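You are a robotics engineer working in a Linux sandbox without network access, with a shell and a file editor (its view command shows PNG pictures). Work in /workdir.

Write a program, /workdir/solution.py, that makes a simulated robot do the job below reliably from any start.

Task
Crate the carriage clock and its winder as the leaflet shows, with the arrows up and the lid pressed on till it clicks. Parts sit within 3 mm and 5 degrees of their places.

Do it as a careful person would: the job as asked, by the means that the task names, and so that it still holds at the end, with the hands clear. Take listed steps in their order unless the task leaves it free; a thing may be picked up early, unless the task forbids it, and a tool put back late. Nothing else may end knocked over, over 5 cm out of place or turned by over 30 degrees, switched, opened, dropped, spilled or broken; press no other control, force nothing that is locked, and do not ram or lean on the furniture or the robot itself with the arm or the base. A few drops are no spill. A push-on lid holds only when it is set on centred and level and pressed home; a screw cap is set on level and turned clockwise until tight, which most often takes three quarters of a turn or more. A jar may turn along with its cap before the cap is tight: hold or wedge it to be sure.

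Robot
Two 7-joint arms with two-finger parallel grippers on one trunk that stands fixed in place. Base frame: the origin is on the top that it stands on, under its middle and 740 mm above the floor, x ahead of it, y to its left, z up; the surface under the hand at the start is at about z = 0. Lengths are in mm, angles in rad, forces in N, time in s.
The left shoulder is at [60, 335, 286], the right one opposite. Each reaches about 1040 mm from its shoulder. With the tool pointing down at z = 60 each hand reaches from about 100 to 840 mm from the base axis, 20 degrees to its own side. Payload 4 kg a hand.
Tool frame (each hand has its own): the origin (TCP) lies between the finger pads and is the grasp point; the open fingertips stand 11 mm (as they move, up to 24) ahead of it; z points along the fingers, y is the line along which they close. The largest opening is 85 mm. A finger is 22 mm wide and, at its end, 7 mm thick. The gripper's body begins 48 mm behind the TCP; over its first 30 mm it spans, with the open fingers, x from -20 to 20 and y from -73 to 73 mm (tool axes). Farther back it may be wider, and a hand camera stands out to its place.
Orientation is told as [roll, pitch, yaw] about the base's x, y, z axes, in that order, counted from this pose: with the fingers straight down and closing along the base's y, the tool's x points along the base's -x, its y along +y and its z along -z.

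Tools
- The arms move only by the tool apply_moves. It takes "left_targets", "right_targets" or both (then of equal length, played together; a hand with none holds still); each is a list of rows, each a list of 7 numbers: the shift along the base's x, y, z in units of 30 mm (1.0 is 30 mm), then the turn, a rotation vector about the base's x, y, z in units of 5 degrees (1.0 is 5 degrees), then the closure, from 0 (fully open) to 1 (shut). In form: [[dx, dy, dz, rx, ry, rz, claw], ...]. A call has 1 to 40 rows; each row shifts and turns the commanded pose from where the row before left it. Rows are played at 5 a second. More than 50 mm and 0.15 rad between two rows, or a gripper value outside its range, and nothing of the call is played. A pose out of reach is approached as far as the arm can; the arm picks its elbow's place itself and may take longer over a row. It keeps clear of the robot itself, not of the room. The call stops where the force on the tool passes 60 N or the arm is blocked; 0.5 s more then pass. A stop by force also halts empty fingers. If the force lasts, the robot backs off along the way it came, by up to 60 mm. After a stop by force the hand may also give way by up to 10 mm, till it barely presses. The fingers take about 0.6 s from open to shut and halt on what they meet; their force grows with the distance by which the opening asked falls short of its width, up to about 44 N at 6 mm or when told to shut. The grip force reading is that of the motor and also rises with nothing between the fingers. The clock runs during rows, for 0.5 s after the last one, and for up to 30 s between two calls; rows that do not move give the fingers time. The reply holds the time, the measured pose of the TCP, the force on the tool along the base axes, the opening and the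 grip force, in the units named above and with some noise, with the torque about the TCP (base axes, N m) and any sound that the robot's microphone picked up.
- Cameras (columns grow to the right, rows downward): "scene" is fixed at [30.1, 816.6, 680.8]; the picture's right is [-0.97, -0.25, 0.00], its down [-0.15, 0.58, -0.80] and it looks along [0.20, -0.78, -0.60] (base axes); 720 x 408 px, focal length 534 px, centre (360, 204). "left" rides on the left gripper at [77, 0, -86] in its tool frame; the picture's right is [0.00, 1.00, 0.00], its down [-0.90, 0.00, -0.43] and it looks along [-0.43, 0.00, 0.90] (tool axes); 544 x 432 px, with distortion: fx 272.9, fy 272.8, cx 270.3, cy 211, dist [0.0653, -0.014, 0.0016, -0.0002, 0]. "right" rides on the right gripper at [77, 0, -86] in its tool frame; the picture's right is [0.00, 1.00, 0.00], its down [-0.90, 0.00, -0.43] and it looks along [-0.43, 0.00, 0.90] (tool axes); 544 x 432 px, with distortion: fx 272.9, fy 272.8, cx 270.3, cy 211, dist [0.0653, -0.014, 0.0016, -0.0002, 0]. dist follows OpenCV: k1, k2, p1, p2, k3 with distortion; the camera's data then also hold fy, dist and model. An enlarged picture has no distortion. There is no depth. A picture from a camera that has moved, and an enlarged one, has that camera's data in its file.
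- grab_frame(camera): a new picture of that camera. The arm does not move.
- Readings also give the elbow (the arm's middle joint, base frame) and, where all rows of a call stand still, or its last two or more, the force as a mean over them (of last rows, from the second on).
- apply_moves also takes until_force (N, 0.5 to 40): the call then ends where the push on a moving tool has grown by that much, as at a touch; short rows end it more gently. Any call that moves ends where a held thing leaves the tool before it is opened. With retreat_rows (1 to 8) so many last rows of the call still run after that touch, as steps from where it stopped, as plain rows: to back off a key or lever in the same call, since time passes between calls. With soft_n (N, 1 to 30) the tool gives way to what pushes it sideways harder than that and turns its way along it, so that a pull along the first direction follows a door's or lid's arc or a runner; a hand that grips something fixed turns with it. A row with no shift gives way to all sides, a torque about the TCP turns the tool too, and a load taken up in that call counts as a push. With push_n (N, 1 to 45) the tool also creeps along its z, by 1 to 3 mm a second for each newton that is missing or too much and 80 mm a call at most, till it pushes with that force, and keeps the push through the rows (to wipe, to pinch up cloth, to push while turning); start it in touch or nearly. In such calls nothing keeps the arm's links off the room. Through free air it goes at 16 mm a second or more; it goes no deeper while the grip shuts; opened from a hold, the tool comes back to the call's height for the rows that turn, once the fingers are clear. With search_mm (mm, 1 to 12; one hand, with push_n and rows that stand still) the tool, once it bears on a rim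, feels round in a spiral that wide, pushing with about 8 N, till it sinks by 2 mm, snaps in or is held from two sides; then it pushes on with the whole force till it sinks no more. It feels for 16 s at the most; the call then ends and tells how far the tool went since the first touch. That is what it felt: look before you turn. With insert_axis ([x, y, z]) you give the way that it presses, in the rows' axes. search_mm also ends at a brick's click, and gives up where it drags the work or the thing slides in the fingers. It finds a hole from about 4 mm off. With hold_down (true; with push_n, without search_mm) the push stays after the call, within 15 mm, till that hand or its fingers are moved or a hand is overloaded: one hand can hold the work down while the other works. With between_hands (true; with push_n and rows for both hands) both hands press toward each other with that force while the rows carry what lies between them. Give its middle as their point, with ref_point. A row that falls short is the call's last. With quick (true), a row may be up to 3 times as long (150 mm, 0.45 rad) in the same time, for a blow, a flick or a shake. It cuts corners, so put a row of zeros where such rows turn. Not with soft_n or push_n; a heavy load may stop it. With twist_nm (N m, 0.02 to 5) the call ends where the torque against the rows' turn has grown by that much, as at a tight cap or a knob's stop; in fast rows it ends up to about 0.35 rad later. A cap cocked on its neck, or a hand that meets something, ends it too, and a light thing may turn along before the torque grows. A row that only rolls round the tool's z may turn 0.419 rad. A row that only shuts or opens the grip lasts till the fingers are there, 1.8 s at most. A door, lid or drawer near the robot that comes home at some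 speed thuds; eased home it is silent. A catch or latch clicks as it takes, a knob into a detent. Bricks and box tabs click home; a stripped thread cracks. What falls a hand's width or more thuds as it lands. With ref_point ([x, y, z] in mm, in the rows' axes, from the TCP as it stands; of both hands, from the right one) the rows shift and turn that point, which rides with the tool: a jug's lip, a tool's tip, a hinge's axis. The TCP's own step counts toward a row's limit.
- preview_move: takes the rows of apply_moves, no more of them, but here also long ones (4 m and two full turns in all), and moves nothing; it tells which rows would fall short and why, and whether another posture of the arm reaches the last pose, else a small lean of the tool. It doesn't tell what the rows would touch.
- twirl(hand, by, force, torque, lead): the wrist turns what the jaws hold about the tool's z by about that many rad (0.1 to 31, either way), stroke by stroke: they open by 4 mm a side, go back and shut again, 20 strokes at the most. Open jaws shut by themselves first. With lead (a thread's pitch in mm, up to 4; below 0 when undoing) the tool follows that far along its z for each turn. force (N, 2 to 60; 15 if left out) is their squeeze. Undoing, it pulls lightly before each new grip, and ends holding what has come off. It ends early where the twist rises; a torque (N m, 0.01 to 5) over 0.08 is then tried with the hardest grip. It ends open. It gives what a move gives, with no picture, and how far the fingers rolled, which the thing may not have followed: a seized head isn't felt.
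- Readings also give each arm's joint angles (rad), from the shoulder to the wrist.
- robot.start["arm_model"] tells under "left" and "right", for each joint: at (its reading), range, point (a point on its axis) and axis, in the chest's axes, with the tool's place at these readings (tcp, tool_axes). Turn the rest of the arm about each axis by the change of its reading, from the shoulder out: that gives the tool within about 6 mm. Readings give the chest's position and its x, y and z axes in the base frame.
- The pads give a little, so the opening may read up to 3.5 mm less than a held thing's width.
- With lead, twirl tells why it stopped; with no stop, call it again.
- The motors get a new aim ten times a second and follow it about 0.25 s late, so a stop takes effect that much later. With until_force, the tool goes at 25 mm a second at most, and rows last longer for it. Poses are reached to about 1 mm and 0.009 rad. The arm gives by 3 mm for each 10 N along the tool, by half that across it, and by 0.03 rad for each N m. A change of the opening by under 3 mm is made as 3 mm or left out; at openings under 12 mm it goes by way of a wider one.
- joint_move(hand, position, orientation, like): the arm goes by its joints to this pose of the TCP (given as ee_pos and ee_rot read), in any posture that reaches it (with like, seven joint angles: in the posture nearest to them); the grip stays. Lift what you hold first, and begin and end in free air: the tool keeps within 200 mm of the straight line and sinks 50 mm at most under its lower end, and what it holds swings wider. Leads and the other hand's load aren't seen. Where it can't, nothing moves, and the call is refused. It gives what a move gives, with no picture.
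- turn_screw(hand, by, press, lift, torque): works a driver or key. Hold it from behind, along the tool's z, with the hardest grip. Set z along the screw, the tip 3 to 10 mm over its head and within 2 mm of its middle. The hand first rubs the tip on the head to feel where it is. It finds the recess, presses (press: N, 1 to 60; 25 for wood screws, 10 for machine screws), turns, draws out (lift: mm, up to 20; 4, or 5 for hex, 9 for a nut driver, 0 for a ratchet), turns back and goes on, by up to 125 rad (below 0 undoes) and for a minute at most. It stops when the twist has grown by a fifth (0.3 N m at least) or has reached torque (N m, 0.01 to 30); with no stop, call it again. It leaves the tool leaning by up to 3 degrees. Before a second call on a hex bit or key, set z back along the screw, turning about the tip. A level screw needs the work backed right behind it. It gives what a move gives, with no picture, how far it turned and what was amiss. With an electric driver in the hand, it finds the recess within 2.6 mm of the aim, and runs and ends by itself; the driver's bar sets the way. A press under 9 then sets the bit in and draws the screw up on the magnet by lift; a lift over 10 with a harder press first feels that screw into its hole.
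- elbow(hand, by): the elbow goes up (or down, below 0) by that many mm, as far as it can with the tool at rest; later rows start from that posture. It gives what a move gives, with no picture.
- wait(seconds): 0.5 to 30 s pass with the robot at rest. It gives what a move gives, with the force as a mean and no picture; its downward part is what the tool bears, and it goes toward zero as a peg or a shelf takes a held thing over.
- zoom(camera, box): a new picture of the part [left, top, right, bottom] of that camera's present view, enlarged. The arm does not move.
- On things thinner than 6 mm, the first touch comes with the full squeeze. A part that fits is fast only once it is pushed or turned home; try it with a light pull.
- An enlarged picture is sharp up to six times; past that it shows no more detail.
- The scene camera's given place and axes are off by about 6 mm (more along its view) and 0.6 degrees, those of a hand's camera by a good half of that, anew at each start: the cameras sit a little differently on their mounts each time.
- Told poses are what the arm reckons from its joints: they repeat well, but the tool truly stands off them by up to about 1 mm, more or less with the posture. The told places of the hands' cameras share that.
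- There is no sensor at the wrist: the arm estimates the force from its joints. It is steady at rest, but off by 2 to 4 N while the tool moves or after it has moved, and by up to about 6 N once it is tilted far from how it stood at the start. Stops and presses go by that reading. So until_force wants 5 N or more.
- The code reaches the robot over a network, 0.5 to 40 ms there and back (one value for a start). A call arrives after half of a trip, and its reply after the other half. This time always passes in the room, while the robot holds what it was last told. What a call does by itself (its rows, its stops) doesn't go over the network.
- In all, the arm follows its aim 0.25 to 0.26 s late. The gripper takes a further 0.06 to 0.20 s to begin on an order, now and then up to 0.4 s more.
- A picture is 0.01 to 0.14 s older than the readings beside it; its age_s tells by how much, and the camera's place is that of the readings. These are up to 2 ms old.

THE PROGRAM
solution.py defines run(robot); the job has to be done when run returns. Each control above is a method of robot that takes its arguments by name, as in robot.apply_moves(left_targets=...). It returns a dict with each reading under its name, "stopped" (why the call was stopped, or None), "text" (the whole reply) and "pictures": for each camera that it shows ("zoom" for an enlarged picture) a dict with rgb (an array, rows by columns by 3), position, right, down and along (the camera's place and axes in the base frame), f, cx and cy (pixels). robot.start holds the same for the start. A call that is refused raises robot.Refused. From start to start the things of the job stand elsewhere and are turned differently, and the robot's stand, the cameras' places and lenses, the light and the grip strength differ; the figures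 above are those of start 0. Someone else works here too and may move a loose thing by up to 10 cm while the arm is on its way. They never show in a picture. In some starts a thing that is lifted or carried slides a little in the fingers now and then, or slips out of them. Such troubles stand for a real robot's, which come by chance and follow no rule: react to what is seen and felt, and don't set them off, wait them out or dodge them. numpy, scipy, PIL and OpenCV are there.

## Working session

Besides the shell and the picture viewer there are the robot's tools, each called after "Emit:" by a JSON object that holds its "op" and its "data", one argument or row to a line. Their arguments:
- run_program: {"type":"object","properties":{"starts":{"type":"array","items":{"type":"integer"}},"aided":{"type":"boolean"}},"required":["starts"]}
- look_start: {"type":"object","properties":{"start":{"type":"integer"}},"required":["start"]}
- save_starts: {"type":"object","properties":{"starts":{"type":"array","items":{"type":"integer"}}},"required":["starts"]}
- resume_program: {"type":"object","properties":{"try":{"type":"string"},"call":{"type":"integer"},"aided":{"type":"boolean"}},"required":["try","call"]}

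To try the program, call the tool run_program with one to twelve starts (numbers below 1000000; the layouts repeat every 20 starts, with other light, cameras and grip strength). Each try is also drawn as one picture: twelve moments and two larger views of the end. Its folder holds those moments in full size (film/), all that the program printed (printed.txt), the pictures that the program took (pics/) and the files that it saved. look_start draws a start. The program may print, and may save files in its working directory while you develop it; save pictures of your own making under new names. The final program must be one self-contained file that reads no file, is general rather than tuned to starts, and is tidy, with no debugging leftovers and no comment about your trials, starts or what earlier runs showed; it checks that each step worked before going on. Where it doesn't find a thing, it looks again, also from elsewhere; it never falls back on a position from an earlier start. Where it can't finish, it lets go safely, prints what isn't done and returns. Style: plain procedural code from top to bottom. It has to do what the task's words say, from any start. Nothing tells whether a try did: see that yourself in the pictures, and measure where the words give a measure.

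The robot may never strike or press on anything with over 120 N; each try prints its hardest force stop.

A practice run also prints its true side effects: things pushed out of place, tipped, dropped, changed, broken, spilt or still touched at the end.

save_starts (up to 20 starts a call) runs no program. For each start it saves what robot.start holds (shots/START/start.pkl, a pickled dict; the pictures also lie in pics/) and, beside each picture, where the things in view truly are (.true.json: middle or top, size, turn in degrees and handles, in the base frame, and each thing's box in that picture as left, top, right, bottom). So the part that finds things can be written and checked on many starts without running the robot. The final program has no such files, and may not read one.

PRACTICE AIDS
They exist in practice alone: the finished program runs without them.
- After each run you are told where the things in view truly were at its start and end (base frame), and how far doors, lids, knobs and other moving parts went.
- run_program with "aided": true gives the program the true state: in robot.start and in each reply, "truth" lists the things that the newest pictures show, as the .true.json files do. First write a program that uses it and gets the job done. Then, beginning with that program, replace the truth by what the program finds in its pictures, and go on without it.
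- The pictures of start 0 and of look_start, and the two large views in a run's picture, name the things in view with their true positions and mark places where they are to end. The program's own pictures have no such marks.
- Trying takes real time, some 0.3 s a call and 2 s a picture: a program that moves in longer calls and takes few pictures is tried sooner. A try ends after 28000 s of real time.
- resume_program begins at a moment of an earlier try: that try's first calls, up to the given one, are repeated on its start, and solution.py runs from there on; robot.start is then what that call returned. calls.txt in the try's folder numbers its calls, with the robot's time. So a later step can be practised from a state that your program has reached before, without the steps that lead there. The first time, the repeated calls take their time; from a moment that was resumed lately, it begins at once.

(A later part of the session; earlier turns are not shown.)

View /tmp/m1.png

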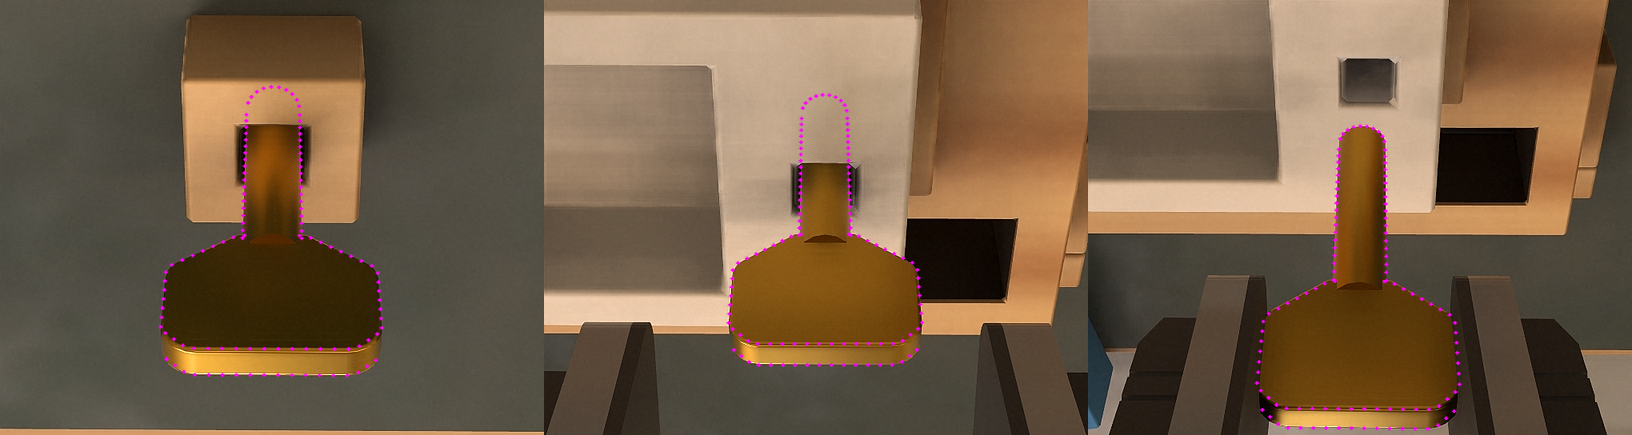

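```bash
cd /workdir; wc -l dev/*.py; cat dev/a_head.py dev/b_geom.py dev/c_parts.py
```

```text
   16 dev/a_head.py
   97 dev/b_geom.py
  161 dev/c_parts.py
  261 dev/d_arm.py
  121 dev/e_edges.py
   96 dev/ef_find.py
  178 dev/f_look.py
   84 dev/g_plan.py
  186 dev/h_work.py
   67 dev/lib0.py
    9 dev/mont.py
   20 dev/ortho.py
   17 dev/x_exp.py
   34 dev/x_exp2.py
   59 dev/x_log.py
   10 dev/x_util.py
   17 dev/y_fake.py
   34 dev/y_off.py
 1467 total
"""Crates a carriage clock and its winder: bed, winder, clock, cap, posts, panels, lid.

Poses are 4 x 4 matrices in the robot's base frame, lengths are in mm. A part's own frame lies at
the middle of its bounding box, x along its long side, z up. The crate's frame lies on the bench
under the middle of the crate base, x to the robot's right, y away from the robot.
"""
import functools
import itertools

import cv2
import numpy as np
from scipy.sparse.csgraph import dijkstra
from scipy.spatial.transform import Rotation

X, Y, Z = np.eye(3)
SIDES = (-1, 1)


# ---------------------------------------------------------------- poses and boxes

def pose(place=(0, 0, 0), axes=np.eye(3)):
    matrix = np.eye(4)
    matrix[:3, :3], matrix[:3, 3] = axes, place
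    return matrix


def turn(vector):
    return Rotation.from_rotvec(vector).as_matrix()


def spin(degrees, axis=Z):
    return pose(axes=turn(np.radians(degrees) * axis))


def inverse(frame):
    return pose(-frame[:3, :3].T @ frame[:3, 3], frame[:3, :3].T)


def carry(frame, points):
    return np.asarray(points, float) @ frame[:3, :3].T + frame[:3, 3]


def unit(vectors):
    return vectors / (np.linalg.norm(vectors, axis=-1, keepdims=True) + 1e-12)


def difference(start, end):
    """The shift and the rotation vector that lead from one pose to another."""
    return end[:3, 3] - start[:3, 3], Rotation.from_matrix(end[:3, :3] @ start[:3, :3].T).as_rotvec()


def apart(one, other):
    """How far two poses differ, in mm and in degrees."""
    shift, rotation = difference(one, other)
    return np.linalg.norm(shift), np.degrees(np.linalg.norm(rotation))


def tilt_of(frame):
    return np.degrees(np.arccos(np.clip(frame[2, 2], -1, 1)))


def yaw_of(frame):
    return np.degrees(np.arctan2(frame[1, 0], frame[0, 0]))


def box(middle, size):
    return (*middle, *(np.array(size) / 2))


def span(x, y, z):
    return box([np.mean(x), np.mean(y), np.mean(z)], [np.ptp(x), np.ptp(y), np.ptp(z)])


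def placed(frame, boxes):
    """Boxes given in a frame, as rows of middle, half sizes and axes in the base frame."""
    boxes = np.array(boxes, float).reshape(-1, 6)
    return np.hstack([carry(frame, boxes[:, :3]), boxes[:, 3:], np.tile(frame[:3, :3].ravel(), (len(boxes), 1))])


NOTHING = np.zeros((0, 15))


def moved(frames, boxes):
    """Placed boxes carried by each of several frames."""
    result = np.empty((len(frames), *boxes.shape))
    result[..., :3] = boxes[:, :3] @ frames[:, :3, :3].transpose(0, 2, 1) + frames[:, None, :3, 3]
    result[..., 3:6] = boxes[:, 3:6]
    result[..., 6:] = (frames[:, None, :3, :3] @ boxes[:, 6:].reshape(-1, 3, 3)).reshape(len(frames), len(boxes), 9)
    return result


def distances(points, boxes):
    """From each point to each box."""
    axes = boxes[:, 6:].reshape(-1, 3, 3).transpose(2, 1, 0)
    return np.sqrt(sum(np.maximum(np.abs(points @ axes[k] - (boxes[:, :3].T * axes[k]).sum(0)) - boxes[:, 3 + k], 0) ** 2
                       for k in range(3)))


def clearance(frames, boxes, obstacles, enough=25):
    """For each frame, the least gap between the boxes that it carries and the obstacles."""
    mine = moved(frames, boxes).reshape(-1, 15)
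    near, other = np.nonzero(distances(mine[:, :3], obstacles)
                             < np.linalg.norm(mine[:, 3:6], axis=1)[:, None] + enough)
    a, b = mine[near], obstacles[other]
    axes_a, axes_b = (v[:, 6:].reshape(-1, 3, 3).transpose(0, 2, 1) for v in (a, b))
    lines = unit(np.concatenate([axes_a, axes_b, np.cross(axes_a[:, :, None], axes_b[:, None]).reshape(-1, 9, 3)], 1))
    gaps = (np.abs(lines @ (b[:, :3] - a[:, :3])[..., None])
            - np.abs(lines @ axes_a.transpose(0, 2, 1)) @ a[:, 3:6, None]
            - np.abs(lines @ axes_b.transpose(0, 2, 1)) @ b[:, 3:6, None])[..., 0]
    gaps[np.linalg.norm(lines, axis=2) < 0.99] = -np.inf
    least = np.full(len(frames), float(enough))
    np.minimum.at(least, near // len(boxes), gaps.max(1))
    return least


# ---------------------------------------------------------------- the parts and the room

MAT, DECK, RIM = 14, 54, 149        # heights of the board's mat, the base's deck and the posts' tops
SOCKETS = [(72 * a, 43 * b) for b in (1, -1) for a in (1, -1)]


def rounded(radius, boxes):
    return [(*entry, radius) for entry in boxes]


def slotted(x, y, z, floor, holes):
    """A block with square-cornered holes, given by their x and y ranges, that reach down to a floor."""
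    xs, ys = (sorted({*limits, *(v for hole in holes for v in hole[k])}) for k, limits in enumerate((x, y)))
    cells = itertools.product(itertools.pairwise(xs), itertools.pairwise(ys))
    return [span(x, y, (z[0], floor))] + [
        span(u, v, (floor, z[1])) for u, v in cells
        if not any(a[0] < np.mean(u) < a[1] and b[0] < np.mean(v) < b[1] for a, b in holes)]


def within(points, boxes):
    return (np.abs(points[:, None] - boxes[:, :3]) < boxes[:, 3:6]).all(2).any(1)


def outline(solids, spacing):
    """Points on the outer edges of a union of rounded boxes, as rows of place, two face normals and radius."""
    solids, rows = np.array(solids, float), []
    for solid, k, a, b in itertools.product(solids, range(3), SIDES, SIDES):
        along, one, two = np.roll(np.eye(3), -k, 0) * [[1], [a], [b]]
        length = solid[3 + k] - solid[6] - 0.5
        count = max(round(2 * length / spacing), 2) if length > 1 else 0
        for share in (np.arange(count) + 0.5) / count * 2 - 1:
            rows.append([*(solid[:3] + (one + two) * solid[3:6] + along * length * share), *one, *two, solid[6]])
    rows = np.array(rows)
    buried = [within(rows[:, :3] + 0.1 * (a * rows[:, 3:6] + b * rows[:, 6:9]), solids) for a, b in ((1, 1), (1, -1), (-1, 1))]
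    return rows[~np.any(buried, axis=0)]


def rim(corners, normal, spacing):
    """Edge points like those of outline round a flat, convex face."""
    rows, corners = [], np.array(corners, float)
    for start, end in zip(corners, np.roll(corners, 1, 0)):
        outward = unit(np.cross(end - start, normal))
        outward *= np.sign(outward @ (start - corners.mean(0)))
        count = max(round(np.linalg.norm(end - start) / spacing), 1)
        rows += [[*(start + (end - start) * (k + 0.5) / count), *normal, *outward, 0.3] for k in range(count)]
    return np.array(rows)


# ranges of log(red / green), of log(blue / green) and of the brightness over that of the surroundings
WOOD, BRASS = ((0.12, 0.7), (-1.05, -0.22), (0, 99)), ((-0.05, 0.8), (-9, -0.62), (0, 99))
WHITE, BLUE = ((-0.15, 0.27), (-0.38, 0.2), (1.45, 99)), ((-9, -0.18), (0.03, 9), (0, 99))
GREY = ((-0.2, 0.27), (-0.38, 0.25), (0, 99))
UPRIGHT, LEANING, LYING = [pose()], [spin(18, X), spin(18, Y)], [spin(90, X), spin(90, Y)]
HALF_TURNS = [pose(), spin(180)]

HANDLE = rounded(1.3, [span((-12, 12), (10.6, 13.4), (33, 35.8))]
                 + [span((a * 16.6, a * 19.4), (-3, 8), (33, 35.8)) for a in SIDES])
BOW = [(x * s, z) for s in SIDES for x, z in [(4, 5), (12, 11), (12, 22), (9, 25)][::s]]
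SHAFT = rounded(3.5, [span((-3.5, 3.5), (-3.5, 3.5), (-28, 8))])
BED = slotted((-59, 59), (-29, 29), (-15, 15), -5, [((-32, 32), (-21, 21))])
POST = [box((0, 0, 0), (8, 8, 119))] + [box((6.6 * a, 6.6 * b, 0), (6.8, 6.8, 119)) for a in SIDES for b in SIDES]


def model(size, solids, **more):
    return {'size': size, 'solids': solids, 'edges': outline(solids, max(size) / 30), 'hull': [box((0, 0, 0), size)], **more}


def block(size, radius, **more):
    return model(size, rounded(radius, [box((0, 0, 0), size)]), **more)


# size: the bounding box; solids: rounded boxes for the cameras; hull: boxes to keep clear of;
# rests: the ways it may lie; alike: the turns that leave it as good as before;
# twins: the turns that only its mark tells apart; holds: closing axis, width and point for the pads;
# depth: how far it goes into its place
KINDS = {
    'base': model((184, 126, 40), rounded(0.6, slotted(
        (-92, 92), (-63, 63), (-12, 20), -4, [((x - 10.4, x + 10.4), (y - 10.4, y + 10.4)) for x, y in SOCKETS])),
        tint=WOOD, rests=UPRIGHT),
    'leaflet': block((420, 2, 297), 0.6, tint=GREY),
    'bed': model((118, 58, 30), rounded(0.6, BED), hull=BED,
                 tint=WHITE, rests=UPRIGHT, alike=UPRIGHT, twins=HALF_TURNS, depth=6, soft=True,
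                 mark=model((9, 9, 1), rounded(0.1, [span((42.5, 51.5), (-4.5, 4.5), (14.9, 15.1))])),
                 holds=[(Y, 58, (x, 0, 5)) for x in (0, -15, 15, -30, 30, -45, 45)] + [(X, 27, (45.5 * s, 0, 9)) for s in SIDES]),
    'winder': model((24, 7, 50), rounded(0, [span((-11.5, 11.5), (-2, 2), (11, 22)), span((-2.4, 2.4), (-2.4, 2.4), (-25, 5))]),
                    edges=np.vstack([outline(SHAFT, 1.5)] + [rim([(x, 2 * s, z) for x, z in BOW], s * Y, 1.5) for s in SIDES]
                                    + [rim([(3.5 * np.cos(a), 3.5 * np.sin(a), -25) for a in np.arange(0, 6.2, 0.3)], -Z, 1)]),
                    hull=[span((-12, 12), (-2, 2), (5, 25)), span((-3.5, 3.5), (-3.5, 3.5), (-25, 5))],
                    tint=BRASS, rests=LYING[:1], alike=HALF_TURNS, depth=20,
                    holds=[(X, 24, (0, 0, 20)), (X, 24, (0, 0, 23)), (Y, 4, (0, 0, 21))]),
    'clock': model((62, 40, 72), rounded(1.7, [span((-31, 31), (-20, 20), (-36, 33))]),
                   tint=BRASS, rests=UPRIGHT + LEANING + LYING, alike=UPRIGHT, depth=20, mark=model((40, 20, 3), HANDLE),
                   twins=[pose((0, 0, -1.5)) @ spin(90 * k, Y) @ half @ pose((0, 0, 1.5)) for k in range(4) for half in HALF_TURNS],
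                   holds=[(Y, 40, (x, 0, z)) for x in (0, -14, 14) for z in (22, 30)]
                   + [(X, 62, (0, y, z)) for z in (24, 12, 0) for y in (0, -8, 8)] + [(Z, 72, (x, 0, 0)) for x in (0, -14, 14)]),
    'cap': block((84, 58, 23), 0.6, tint=BLUE, rests=UPRIGHT + LEANING, alike=HALF_TURNS, depth=12, soft=True,
                 holds=[(Y, 58, (x, 0, z)) for z in (3, 9) for x in (0, -18, 18)]),
    'post': model((20, 20, 119), rounded(0.4, POST), tint=WHITE, rests=LYING[:1], alike=[spin(90 * k) for k in range(4)],
                  depth=24, holds=[(axis, 20, (0, 0, z)) for axis in (X, Y) for z in (42, 25)]),
    'long panel': block((134, 5, 94), 0.5, tint=WOOD, rests=LYING[:1], alike=HALF_TURNS, depth=95, short=15,
                        holds=[(Y, 5, (0, 0, 44))]),
    'short panel': block((76, 5, 94), 0.5, tint=WOOD, rests=LYING[:1], alike=HALF_TURNS, depth=95,
                         holds=[(Y, 5, (0, 0, 34))]),
    'lid': model((176, 118, 34), rounded(0.6, [span((-88, 88), (-59, 59), (-9, -1)), span((-55, 55), (-10, 10), (-1, 17))]),
                 hull=[span((-88, 88), (-59, 59), (-17, -1)), span((-55, 55), (-10, 10), (-1, 17))],
                 tint=WOOD, rests=UPRIGHT, alike=HALF_TURNS, depth=8,
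                 holds=[(Y, 20, (x, 0, z)) for x in (0, -15, 15) for z in (12, 16)]),
}

# name: kind, its place in the finished crate, the parts that it goes into, and where the job board
# keeps it (None: it lies loose)
PARTS = {
    'base': ('base', pose((0, 0, DECK - 20)), [], None),
    'foam bed': ('bed', pose((0, 0, DECK + 15)), ['base'], None),
    'winder': ('winder', pose((47, 0, 89)), ['foam bed'], pose((-345, -85, 43))),
    'clock': ('clock', pose((0, 0, 100)), ['foam bed'], None),
    'foam cap': ('cap', pose((0, 0, 135.5)), ['clock'], None),
    **{f'post {i + 1}': ('post', pose((*SOCKETS[i], RIM - 59.5)), ['base'], pose((-170 - 65 * i, 100, 77.5))) for i in range(4)},
    'far panel': ('long panel', pose((0, 43, DECK + 47)), ['post 1', 'post 2'], pose((210, 60, MAT + 47))),
    'near panel': ('long panel', pose((0, -43, DECK + 47)), ['post 3', 'post 4'], pose((210, 115, MAT + 47))),
    'left panel': ('short panel', pose((-72, 0, DECK + 47)) @ spin(90), ['post 2', 'post 4'], pose((355, 60, MAT + 47))),
    'right panel': ('short panel', pose((72, 0, DECK + 47)) @ spin(90), ['post 1', 'post 3'], pose((355, 115, MAT + 47))),
    'lid': ('lid', pose((0, 0, RIM + 9)), ['base'], None),
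}

BOARD = span((-440, 440), (-155, 155), (0, MAT))
FIXTURES = ([span((s * 62, s * 101), (t * 33, t * 72), (MAT, 30)) for s in SIDES for t in SIDES]
            + [box((-170 - 65 * i, 100, 22), (34, 34, 16)) for i in range(4)] + [box((-345, -85, 22), (22, 22, 16))]
            + [box((x + s * reach, y, 20), (16, 20, 12)) for x, reach in ((210, 45), (355, 19)) for y in (60, 115)
               for s in SIDES])
ROOM = ([span((-900, 900), (60, 420), (654, 1200)), span((-900, 900), (64, 105), (642, 654))]       # shelf
        + [span((x - 14, x + 14), (105, 420), (615, 654)) for x in (-775, -262, 262, 775)]          # brackets
        + [span((-900, 900), (400, 500), (0, 1200)), span((820, 900), (-900, 500), (0, 1200)),      # walls
           span((-790, -560), (-150, 90), (0, 55)), span((495, 740), (-120, 50), (0, 110))])        # cloths
LEAFLET = pose((0, 250, 132.5)) @ spin(-27, X)      # about where its sheet leans
BENCH = placed(pose(), [span((-1500, 1500), (-1500, 1500), (-50, 0))])
ROBOT = placed(pose(), [box((60, 330 * s, 170), (96, 96, 340)) for s in SIDES]
               + [box((0, 0, 50), (90, 90, 100)), span((-90, 65), (-32, 32), (70, 130)), span((-110, 35), (-25, 25), (130, 420))])

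state = {}      # 'crate': its pose; 'parts': the poses of the parts found; 'left', 'right': the hands


def shape_of(name):
    return KINDS[PARTS[name][0]]


def things(without=()):
    """The robot's trunk and the things on the bench that have been found, as placed boxes."""
    found = [ROBOT] + [placed(frame, shape_of(name)['hull']) for name, frame in state['parts'].items() if name not in without]
    return np.vstack(found if state['crate'] is None else found + [placed(state['crate'], FIXTURES), state['leaflet']])


def obstacles(without=(), floor=True):
    """All that the arms have to keep clear of."""
    if state['crate'] is None:
        room = placed(pose(), [span((345, 900), (-1200, 1200), (642, 1200)), span((90, 700), (-1200, 1200), (0, 150))])
    else:
        room = placed(state['crate'], ROOM + [BOARD] * floor)
    return np.vstack([things(without), room] + [BENCH] * floor)
```

```bash
cd /workdir; cat dev/d_arm.py dev/e_edges.py
```

```text
# ---------------------------------------------------------------- the arms

HANDS = {'left': 1, 'right': -1}
DOWN = np.diag([-1.0, 1.0, -1.0])   # the tool's axes at roll, pitch and yaw of zero
UPPER_ARM, FOREARM, WRIST = 420.8, 314.3, 309.5
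STROKE = 85


def fingertip(opening):
    """How far the fingertips stand ahead of the TCP."""
    return np.sqrt(57.15 ** 2 - (opening / 2 - 5) ** 2) - 32.1


def gripper(opening):
    """The hand as boxes in the tool frame."""
    tip, half = fingertip(opening), opening / 2
    boxes = [span((-20, 20), (-40, 40), (-78, -48)), span((-39, 39), (-42, 42), (-170, -78)),
             span((-58, -28), (-16, 16), (-115, -73)), span((60, 103), (-16, 16), (-119, -75)),
             span((30, 86), (-46, 46), (-168, -132))]
    for s in SIDES:
        boxes += [span((-11, 11), (s * half, s * (half + 7.5)), (tip - 6, tip)),
                  span((-11, 11), (s * half, s * (half + 15)), (tip - 39, tip - 6)),
                  span((-18, 18), (s * half, s * (half + 36)), (tip - 66, tip - 39)),
                  span((-18, 18), (s * 30, s * max(half + 35, 66)), (tip - 106, tip - 60))]
    return placed(pose(), boxes)


def posture(hand, tools):
    """The joint angles that reach tool poses with the elbow up, and their least margin to a joint's end (rad)."""
    side = HANDS[hand]
    reach = tools[:, :3, 3] - WRIST * tools[:, :3, 2] - (60, 330 * side, 286)
    length = np.linalg.norm(reach, axis=1)
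    heading = np.arctan2(reach[:, 1], reach[:, 0])
    bend = np.arccos(np.clip((length ** 2 - UPPER_ARM ** 2 - FOREARM ** 2) / (2 * UPPER_ARM * FOREARM), -1, 1))
    lean = np.arccos(reach[:, 2] / length) - np.arctan2(FOREARM * np.sin(bend), UPPER_ARM + FOREARM * np.cos(bend))
    local = Rotation.from_euler('ZY', np.c_[heading, lean + bend]).inv().as_matrix() @ tools[:, :3, :3]
    swing = np.arctan2(local[:, 1, 2], local[:, 0, 2])
    nod = np.arccos(np.clip(local[:, 2, 2], -1, 1))
    roll = np.arctan2(-local[:, 2, 1], local[:, 2, 0])
    margin = np.min([2 - np.abs(heading), 3 * (2.53 - bend), bend - 0.25, 1.9 - np.abs(swing), 2.04 - nod, nod - 0.05,
                     3.05 - np.abs(roll)], axis=0)
    return np.c_[-side * heading, lean, 0 * lean, bend, side * swing, nod, side * roll], margin


def forward(hand, joints):
    """The tool poses for joint angles, and points along the arm from the shoulder to the hand."""
    side = HANDS[hand]
    angles = joints * (-side, 1, side, 1, side, 1, side) + (0, 0, 0, 0, 0, 0, np.pi)
    upper = Rotation.from_euler('ZYZ', angles[:, :3]).as_matrix()
    fore = upper @ Rotation.from_euler('YZ', angles[:, 3:5]).as_matrix()
    shoulder = np.tile((60.0, 330 * side, 286), (len(joints), 1))
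    elbow = shoulder + UPPER_ARM * upper[:, :, 2]
    wrist = elbow + FOREARM * fore[:, :, 2]
    tools = np.tile(np.eye(4), (len(joints), 1, 1))
    tools[:, :3, :3] = fore @ Rotation.from_euler('YZ', angles[:, 5:]).as_matrix()
    tools[:, :3, 3] = wrist + WRIST * tools[:, :3, 2]
    points = [np.linspace(shoulder, elbow, 7)[3:], np.linspace(elbow, wrist, 7)[1:],
              np.linspace(wrist, wrist + 140 * tools[:, :3, 2], 4)[1:]]
    return tools, np.concatenate(points).transpose(1, 0, 2)


def arm_gaps(points, boxes):
    """For each posture, the gap between the arm's links and the boxes."""
    return distances(points, boxes).min((1, 2)) - 48


def arm_fits(hand, tools, boxes):
    """For each tool pose, whether the arm reaches it with its links clear of the boxes."""
    joints, margin = posture(hand, tools)
    return (margin > 0.15) & (arm_gaps(forward(hand, joints)[1], boxes) > 8)


def other(hand):
    return 'left' if hand == 'right' else 'right'


def arm_boxes(hand):
    """An arm as it stands, for the other one to keep clear of."""
    points = forward(hand, state[hand]['joints'][None])[1][0]
    return np.vstack([placed(pose(), [box(point, (110, 110, 110)) for point in points]),
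                      moved(state[hand]['at'][None], hand_boxes(hand))[0]])


def hand_boxes(hand):
    """The hand with what it holds, in the tool frame."""
    arm = state[hand]
    boxes = gripper(arm['opening'])
    if arm['load']:
        boxes = np.vstack([boxes, placed(arm['grip'], shape_of(arm['load'])['hull'])])
    return boxes


def note(reply):
    """Keeps the readings of a reply."""
    for hand in HANDS:
        arm, axes = state[hand], Rotation.from_euler('xyz', reply[hand + '_ee_rot']).as_matrix() @ DOWN
        arm.update(at=pose(reply[hand + '_ee_pos'], axes), opening=reply[hand + '_opening'],
                   force=np.array(reply[hand + '_contact_force']), joints=np.array(reply[hand + '_joint angles']))
        if arm['load']:
            state['parts'][arm['load']] = arm['at'] @ arm['grip']
    return reply


def play(robot, hand, steps, **options):
    """Plays steps, each a shift and a rotation vector, with the fingers as they were last set."""
    rows = [[*(shift / 30).tolist(), *(np.degrees(rotation) / 5).tolist(), state[hand]['closure']] for shift, rotation in steps]
    return note(robot.apply_moves(**{hand + '_targets': rows}, **options))


def shift_hand(robot, hand, target, step=25, **options):
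    """A straight move by what a hand lacks to a pose, in rows of at most step mm."""
    shift, rotation = difference(state[hand]['at'], target)
    count = min(int(max(np.linalg.norm(shift) / step, np.linalg.norm(rotation) / 0.1)) + 1, 40)
    return play(robot, hand, [(shift / count, rotation / count)] * count, **options)


def steer(robot, hand, target, tip=(0, 0, 0)):
    """Brings a hand to a pose, and a point that it carries closely so.

    The joints ignore very small orders, so each correction ends with a short way down.
    """
    if max(apart(state[hand]['at'], target)) > 5:
        shift_hand(robot, hand, target, step=10)
    for gain in (1, 0.8, 0.6, 0.6):
        shift, rotation = difference(state[hand]['at'], target)
        miss = carry(target, tip) - carry(state[hand]['at'], tip)
        if np.linalg.norm(miss * (1, 1, 0.3)) < 0.3 and np.linalg.norm(rotation) < 0.005:
            break
        play(robot, hand, [(gain * shift + 4 * Z, gain * rotation.clip(-0.08, 0.08)), (0 * Z, 0 * Z), (-4 * Z, 0 * Z)])


def set_fingers(robot, hand, opening):
    closure = float(np.clip(1 - opening / STROKE, 0, 1))
    if closure != state[hand]['closure']:
        state[hand]['closure'] = closure
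        play(robot, hand, [(0 * Z, 0 * Z)])


def raised(frames, height):
    return pose((0, 0, height)) @ frames


def backed(tools, length):
    return tools @ pose((0, 0, -length))


def sweep(hand, start, end):
    """Tool poses and arm points along a move by the joints; None if the robot would take another way."""
    count = int(np.abs(end - start).max() / 0.03) + 2
    tools, points = forward(hand, np.linspace(start, end, count))
    places = tools[:, :3, 3]
    along = unit(places[-1] - places[0])
    astray = (places - places[0]) - np.outer(np.clip((places - places[0]) @ along, 0, None), along)
    if np.linalg.norm(astray, axis=1).max() > 160 or places[:, 2].min() < min(places[0, 2], places[-1, 2]) - 35:
        return None
    return tools, points


def route(hand, end, world, margin):
    """Poses by way of which the joints take a hand to the end, clear of the world; None if none are found."""
    arm, boxes, chance = state[hand], hand_boxes(hand), np.random.default_rng(0)
    ends = np.array([arm['at'], end])
    mixed = arm['joints'] + chance.uniform(-0.4, 1.4, (160, 1)).clip(0, 1) * (posture(hand, ends)[0][1] - arm['joints'])
    mixed[::3, 6] += chance.normal(0, 0.7, len(mixed[::3]))
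    stops = forward(hand, mixed)[0]
    stops[::4, :3, :3] = turn(-0.3 * Y) @ stops[::4, :3, :3]
    stops[:, :3, 3] += chance.normal((-25, 0, 50), 55, (len(stops), 3))
    stops = np.concatenate([ends, *(raised(ends, height) for height in (30, 60, 100, 150)), stops])
    joints, spare = posture(hand, stops)
    joints[0], spare[0] = arm['joints'], 1
    tight = np.array([clearance(ends, boxes, world), arm_gaps(forward(hand, joints[:2])[1], world)]) - 1.5

    def clear(tools, points):
        away = np.linalg.norm(tools[:, None, :3, 3] - ends[:, :3, 3], axis=2)
        needed = np.min(tight[:, None] + np.maximum(away - 10, 0) / 15, axis=2).clip(None, margin)
        return (clearance(tools, boxes, world) >= needed[0]) & (arm_gaps(points, world) >= needed[1])

    usable = (spare > 0.05) & clear(stops, forward(hand, joints)[1])
    costs = np.where(usable & usable[:, None], np.abs(joints - joints[:, None]).max(2) + 0.4, np.inf)
    checked = set()
    while len(checked) < 500:
        lengths, previous = dijkstra(costs, indices=1, return_predecessors=True)
        if np.isinf(lengths[0]):
            break
        path = [0]
        while path[-1] != 1:
            path.append(previous[path[-1]])
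        for a, b in itertools.pairwise(path):
            if (a, b) not in checked:
                checked.add((a, b))
                leg = sweep(hand, joints[a], joints[b])
                if leg is None or not clear(*leg).all():
                    costs[a, b] = costs[b, a] = np.inf
                    break
        else:
            return stops[path[1:]]
    return None


def surroundings(hand):
    return np.vstack([obstacles([state[hand]['load']]), arm_boxes(other(hand))])


def travel(robot, hand, target):
    """Takes a hand to a pose through free air. Returns whether it got there with what it holds."""
    arm = state[hand]
    if max(apart(arm['at'], target)) < 2:
        return True
    for margin in (15, 7):
        corners = route(hand, target, surroundings(hand), margin)
        if corners is not None:
            break
    else:
        return False
    for corner in corners:
        try:
            reply = note(robot.joint_move(
                hand=hand, position=corner[:3, 3].tolist(), like=posture(hand, corner[None])[0][0].tolist(),
                orientation=Rotation.from_matrix(corner[:3, :3] @ DOWN).as_euler('xyz').tolist()))
        except robot.Refused:
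            return False
        if reply['stopped']:
            return False
    return True


def upright(place, yaw, pitch=0):
    """A tool pose with the fingers down."""
    return pose(place, (spin(yaw) @ spin(pitch, Y))[:3, :3] @ DOWN)


def feasible(hand, tools, gap):
    """Those of some tool poses at which hand and arm stand free, with the joint travel to each."""
    world = obstacles([state[hand]['load']])
    tools = tools[arm_fits(hand, tools, world)]
    tools = tools[clearance(tools, hand_boxes(hand), world) > gap] if len(tools) else tools
    return tools, np.abs(posture(hand, tools)[0] - state[hand]['joints']).max(1) if len(tools) else np.zeros(0)


def park(robot, hand):
    """Swings an arm out to its own side, as far as the room allows."""
    roll = np.clip(state[hand]['joints'][6], -2.7, 2.7)
    tools = forward(hand, np.array([(-heading, 0, 0, 1.95, 0, 1.19, roll) for heading in (1.2, 0.9, 0.6, 0.3, 0)]))[0]
    return any(travel(robot, hand, tool) for tool in feasible(hand, tools, 20)[0])


def take_turn(robot, hand):
    """Gets the other arm out of a hand's way."""
    if state['busy'] != hand and park(robot, other(hand)):
        state['busy'] = hand


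def draw_back(robot):
    """Brings both hands out from under the shelf, low enough to pass below its edge."""
    for hand, arm in ((hand, state[hand]) for hand in HANDS):
        place = arm['at'][:3, 3]
        if place[0] > 290:
            for x in (place[0], 270):
                shift_hand(robot, hand, pose((x, place[1], 225), arm['at'][:3, :3]), step=35)


# ---------------------------------------------------------------- measuring poses by their edges

def reach_of(eye, rays, boxes):
    """How many of its own lengths each ray from the eye goes before it enters a box."""
    axes = boxes[:, 6:].reshape(-1, 3, 3)
    origin = np.einsum('bj,bjk->bk', eye - boxes[:, :3], axes)
    rays = (rays @ axes.transpose(1, 0, 2).reshape(3, -1)).reshape(len(rays), len(boxes), 3) + 1e-9
    low, high = ((side * boxes[:, 3:6] - origin) / rays for side in SIDES)
    enters, leaves = np.minimum(low, high).max(2), np.maximum(low, high).min(2)
    return np.where((0 < enters) & (enters < leaves), enters, 1e9).min(1)


def project(view, points):
    """The pixels of points, and their depths."""
    local = carry(inverse(view['at']), points)
    return view['f'] * local[..., :2] / np.maximum(local[..., 2:], 1) + view['centre'], local[..., 2]


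def in_picture(view, pixels, border=4):
    return ((pixels > border) & (pixels < np.array(view['rgb'].shape[1::-1]) - 1 - border)).all(-1)


def seen_edges(view, shape, frame, blockers):
    """The points of a shape's edges that a view shows, and the edges' directions."""
    edges, eye = shape['edges'], view['at'][:3, 3]
    points, radius = carry(frame, edges[:, :3]), edges[:, 9:]
    one, two = edges[:, 3:6] @ frame[:3, :3].T, edges[:, 6:9] @ frame[:3, :3].T
    along, sight = np.cross(one, two), unit(eye - points)
    facing = np.array([(sight * normal).sum(1) for normal in (one, two)])
    crease = facing.min(0) > 0
    outward = unit(np.cross(along, sight))
    outward *= np.sign((outward * (one + two)).sum(1, keepdims=True))
    keep = np.where(crease, (facing.min(0) > 0.12) & (radius[:, 0] < 2.5), facing.max(0) > 0.05)
    keep &= in_picture(view, project(view, points)[0])
    own = placed(frame, np.array(shape['solids'])[:, :6])
    keep[keep] = reach_of(eye, (points + 0.3 * (one + two))[keep] - eye, np.vstack([own, blockers])) > 1
    points += radius * (np.where(crease[:, None], unit(one + two), outward) - one - two)
    return points[keep], along[keep]


def displaced(pivot, change):
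    """The motion by a shift and a rotation vector, both given in the pivot's frame."""
    return pivot @ pose(change[:3], turn(change[3:])) @ inverse(pivot)


def edge_profiles(view, points, along, pivot, step, count):
    """Across each edge point: the picture's contrast in steps of so many pixels, and how motions move the point."""
    pixels, depth = project(view, points)
    tangent = unit(project(view, points + along)[0] - pixels)
    normal = tangent[:, ::-1] * (1, -1)
    image = cv2.GaussianBlur(view['rgb'], (0, 0), max(0.6 * step, 0.7))
    line = pixels[:, None] + normal[:, None] * step * np.arange(-count - 1, count + 2)[:, None]
    colours = np.mean([cv2.remap(image, (line + tangent[:, None] * slide).astype(np.float32), None, cv2.INTER_LINEAR,
                                 borderMode=cv2.BORDER_REPLICATE) for slide in (-3, -1.5, 0, 1.5, 3)], axis=0)
    contrast = np.linalg.norm(colours[:, 2:] - colours[:, :-2], axis=2) / (colours.mean((1, 2))[:, None] + 30)
    rays = np.c_[normal, -(normal * (pixels - view['centre'])).sum(1) / view['f']] * view['f'] / depth[:, None]
    rays = rays @ view['at'][:3, :3].T @ pivot[:3, :3]
    return contrast, np.c_[rays, np.cross(carry(inverse(pivot), points), rays)] / step


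def hunt(contrast, slopes, centre):
    """The change, in units of the expected spread, that lays most edge points on contrast."""
    chance, count = np.random.default_rng(0), contrast.shape[1] // 2
    strength = (contrast / (contrast + 0.15)).astype(np.float32)
    best, scatter = np.zeros(6), np.eye(6)
    for blur in (2.0, 1.2, 0.8, 0.5):
        soft = np.pad(cv2.GaussianBlur(strength, (9, 1), blur), ((0, 0), (1, 1)))
        tries = np.vstack([best, chance.multivariate_normal(best, scatter, 1500)])
        columns = np.clip(np.rint(tries @ slopes.T).astype(int) + count + 1, 0, 2 * count + 2)
        score = soft[np.arange(len(soft)), columns].mean(1) - 0.002 * ((tries + centre) ** 2).sum(1)
        order = np.argsort(-score)
        best, scatter = tries[order[0]], 0.7 * np.cov(tries[order[:40]].T) + 0.02 * scatter
    return best


def nearest_edges(contrast):
    """For each profile, how many steps away its best edge lies, and how clear that is (0 to 1)."""
    count, rows = contrast.shape[1] // 2, np.arange(len(contrast))
    inner = contrast[:, 1:-1]
    peaks = inner * (inner >= contrast[:, :-2]) * (inner > contrast[:, 2:])
    best = np.argmax(peaks * np.exp(-np.linspace(-1.5, 1.5, 2 * count - 1) ** 2), axis=1)
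    before, peak, after = (contrast[rows, best + k] for k in range(3))
    offset = best + 1 - count + np.clip(0.5 * (after - before) / (2 * peak - before - after + 1e-9), -0.5, 0.5)
    return offset, np.clip((peaks[rows, best] - 0.03) / 0.09, 0, 1)


def fit(views, shape, frame, spread, blockers, pivot=None):
    """Fits a shape's pose to the edges in some views.

    spread tells how far off the given pose may be, along and about the pivot's axes (mm, degrees).
    Returns the pose, the share of its edge points that the views confirm, and their number.
    """
    pivot = pose(frame[:3, 3]) if pivot is None else pivot
    spread = np.r_[spread[:3], np.radians(spread[3:])]
    change = np.zeros(6)
    for share in (1, 0.4, 0, 0, 0):
        motion, found = displaced(pivot, change * spread), []
        for view in views:
            points, along = seen_edges(view, shape, motion @ frame, np.vstack([blockers, view['hand']]))
            if len(points) > 3:
                scale = view['f'] / project(view, points)[1].mean()
                reach = 2.5 * scale * (spread[:3].max() + spread[3:].max() * np.linalg.norm(shape['size']) / 4)
                step = max(share * reach / 30, 0.15 * scale, 0.7)
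                contrast, slopes = edge_profiles(view, points, along, motion @ pivot, step, 30 if share else 7)
                found.append((contrast, slopes * spread))
        if not found:
            return frame, 0, 0
        contrast, slopes = (np.vstack(column) for column in zip(*found))
        if share:
            change += share * hunt(contrast, share * slopes, change / share if share == 1 else np.zeros(6))
            continue
        offset, clearness = nearest_edges(contrast)
        update = np.zeros(6)
        for width in (3, 1.5, 1):
            weight = clearness / (1 + ((offset - slopes @ update) / width) ** 2) * min(30 / len(offset), 0.5)
            update = np.linalg.solve(slopes.T * weight @ slopes + np.eye(6), slopes.T * weight @ offset - change)
        change += update
    support = np.mean(np.minimum(2 * clearness, 1) * (np.abs(offset - slopes @ update) < 2.5))
    return displaced(pivot, change * spread) @ frame, support, len(offset)
```

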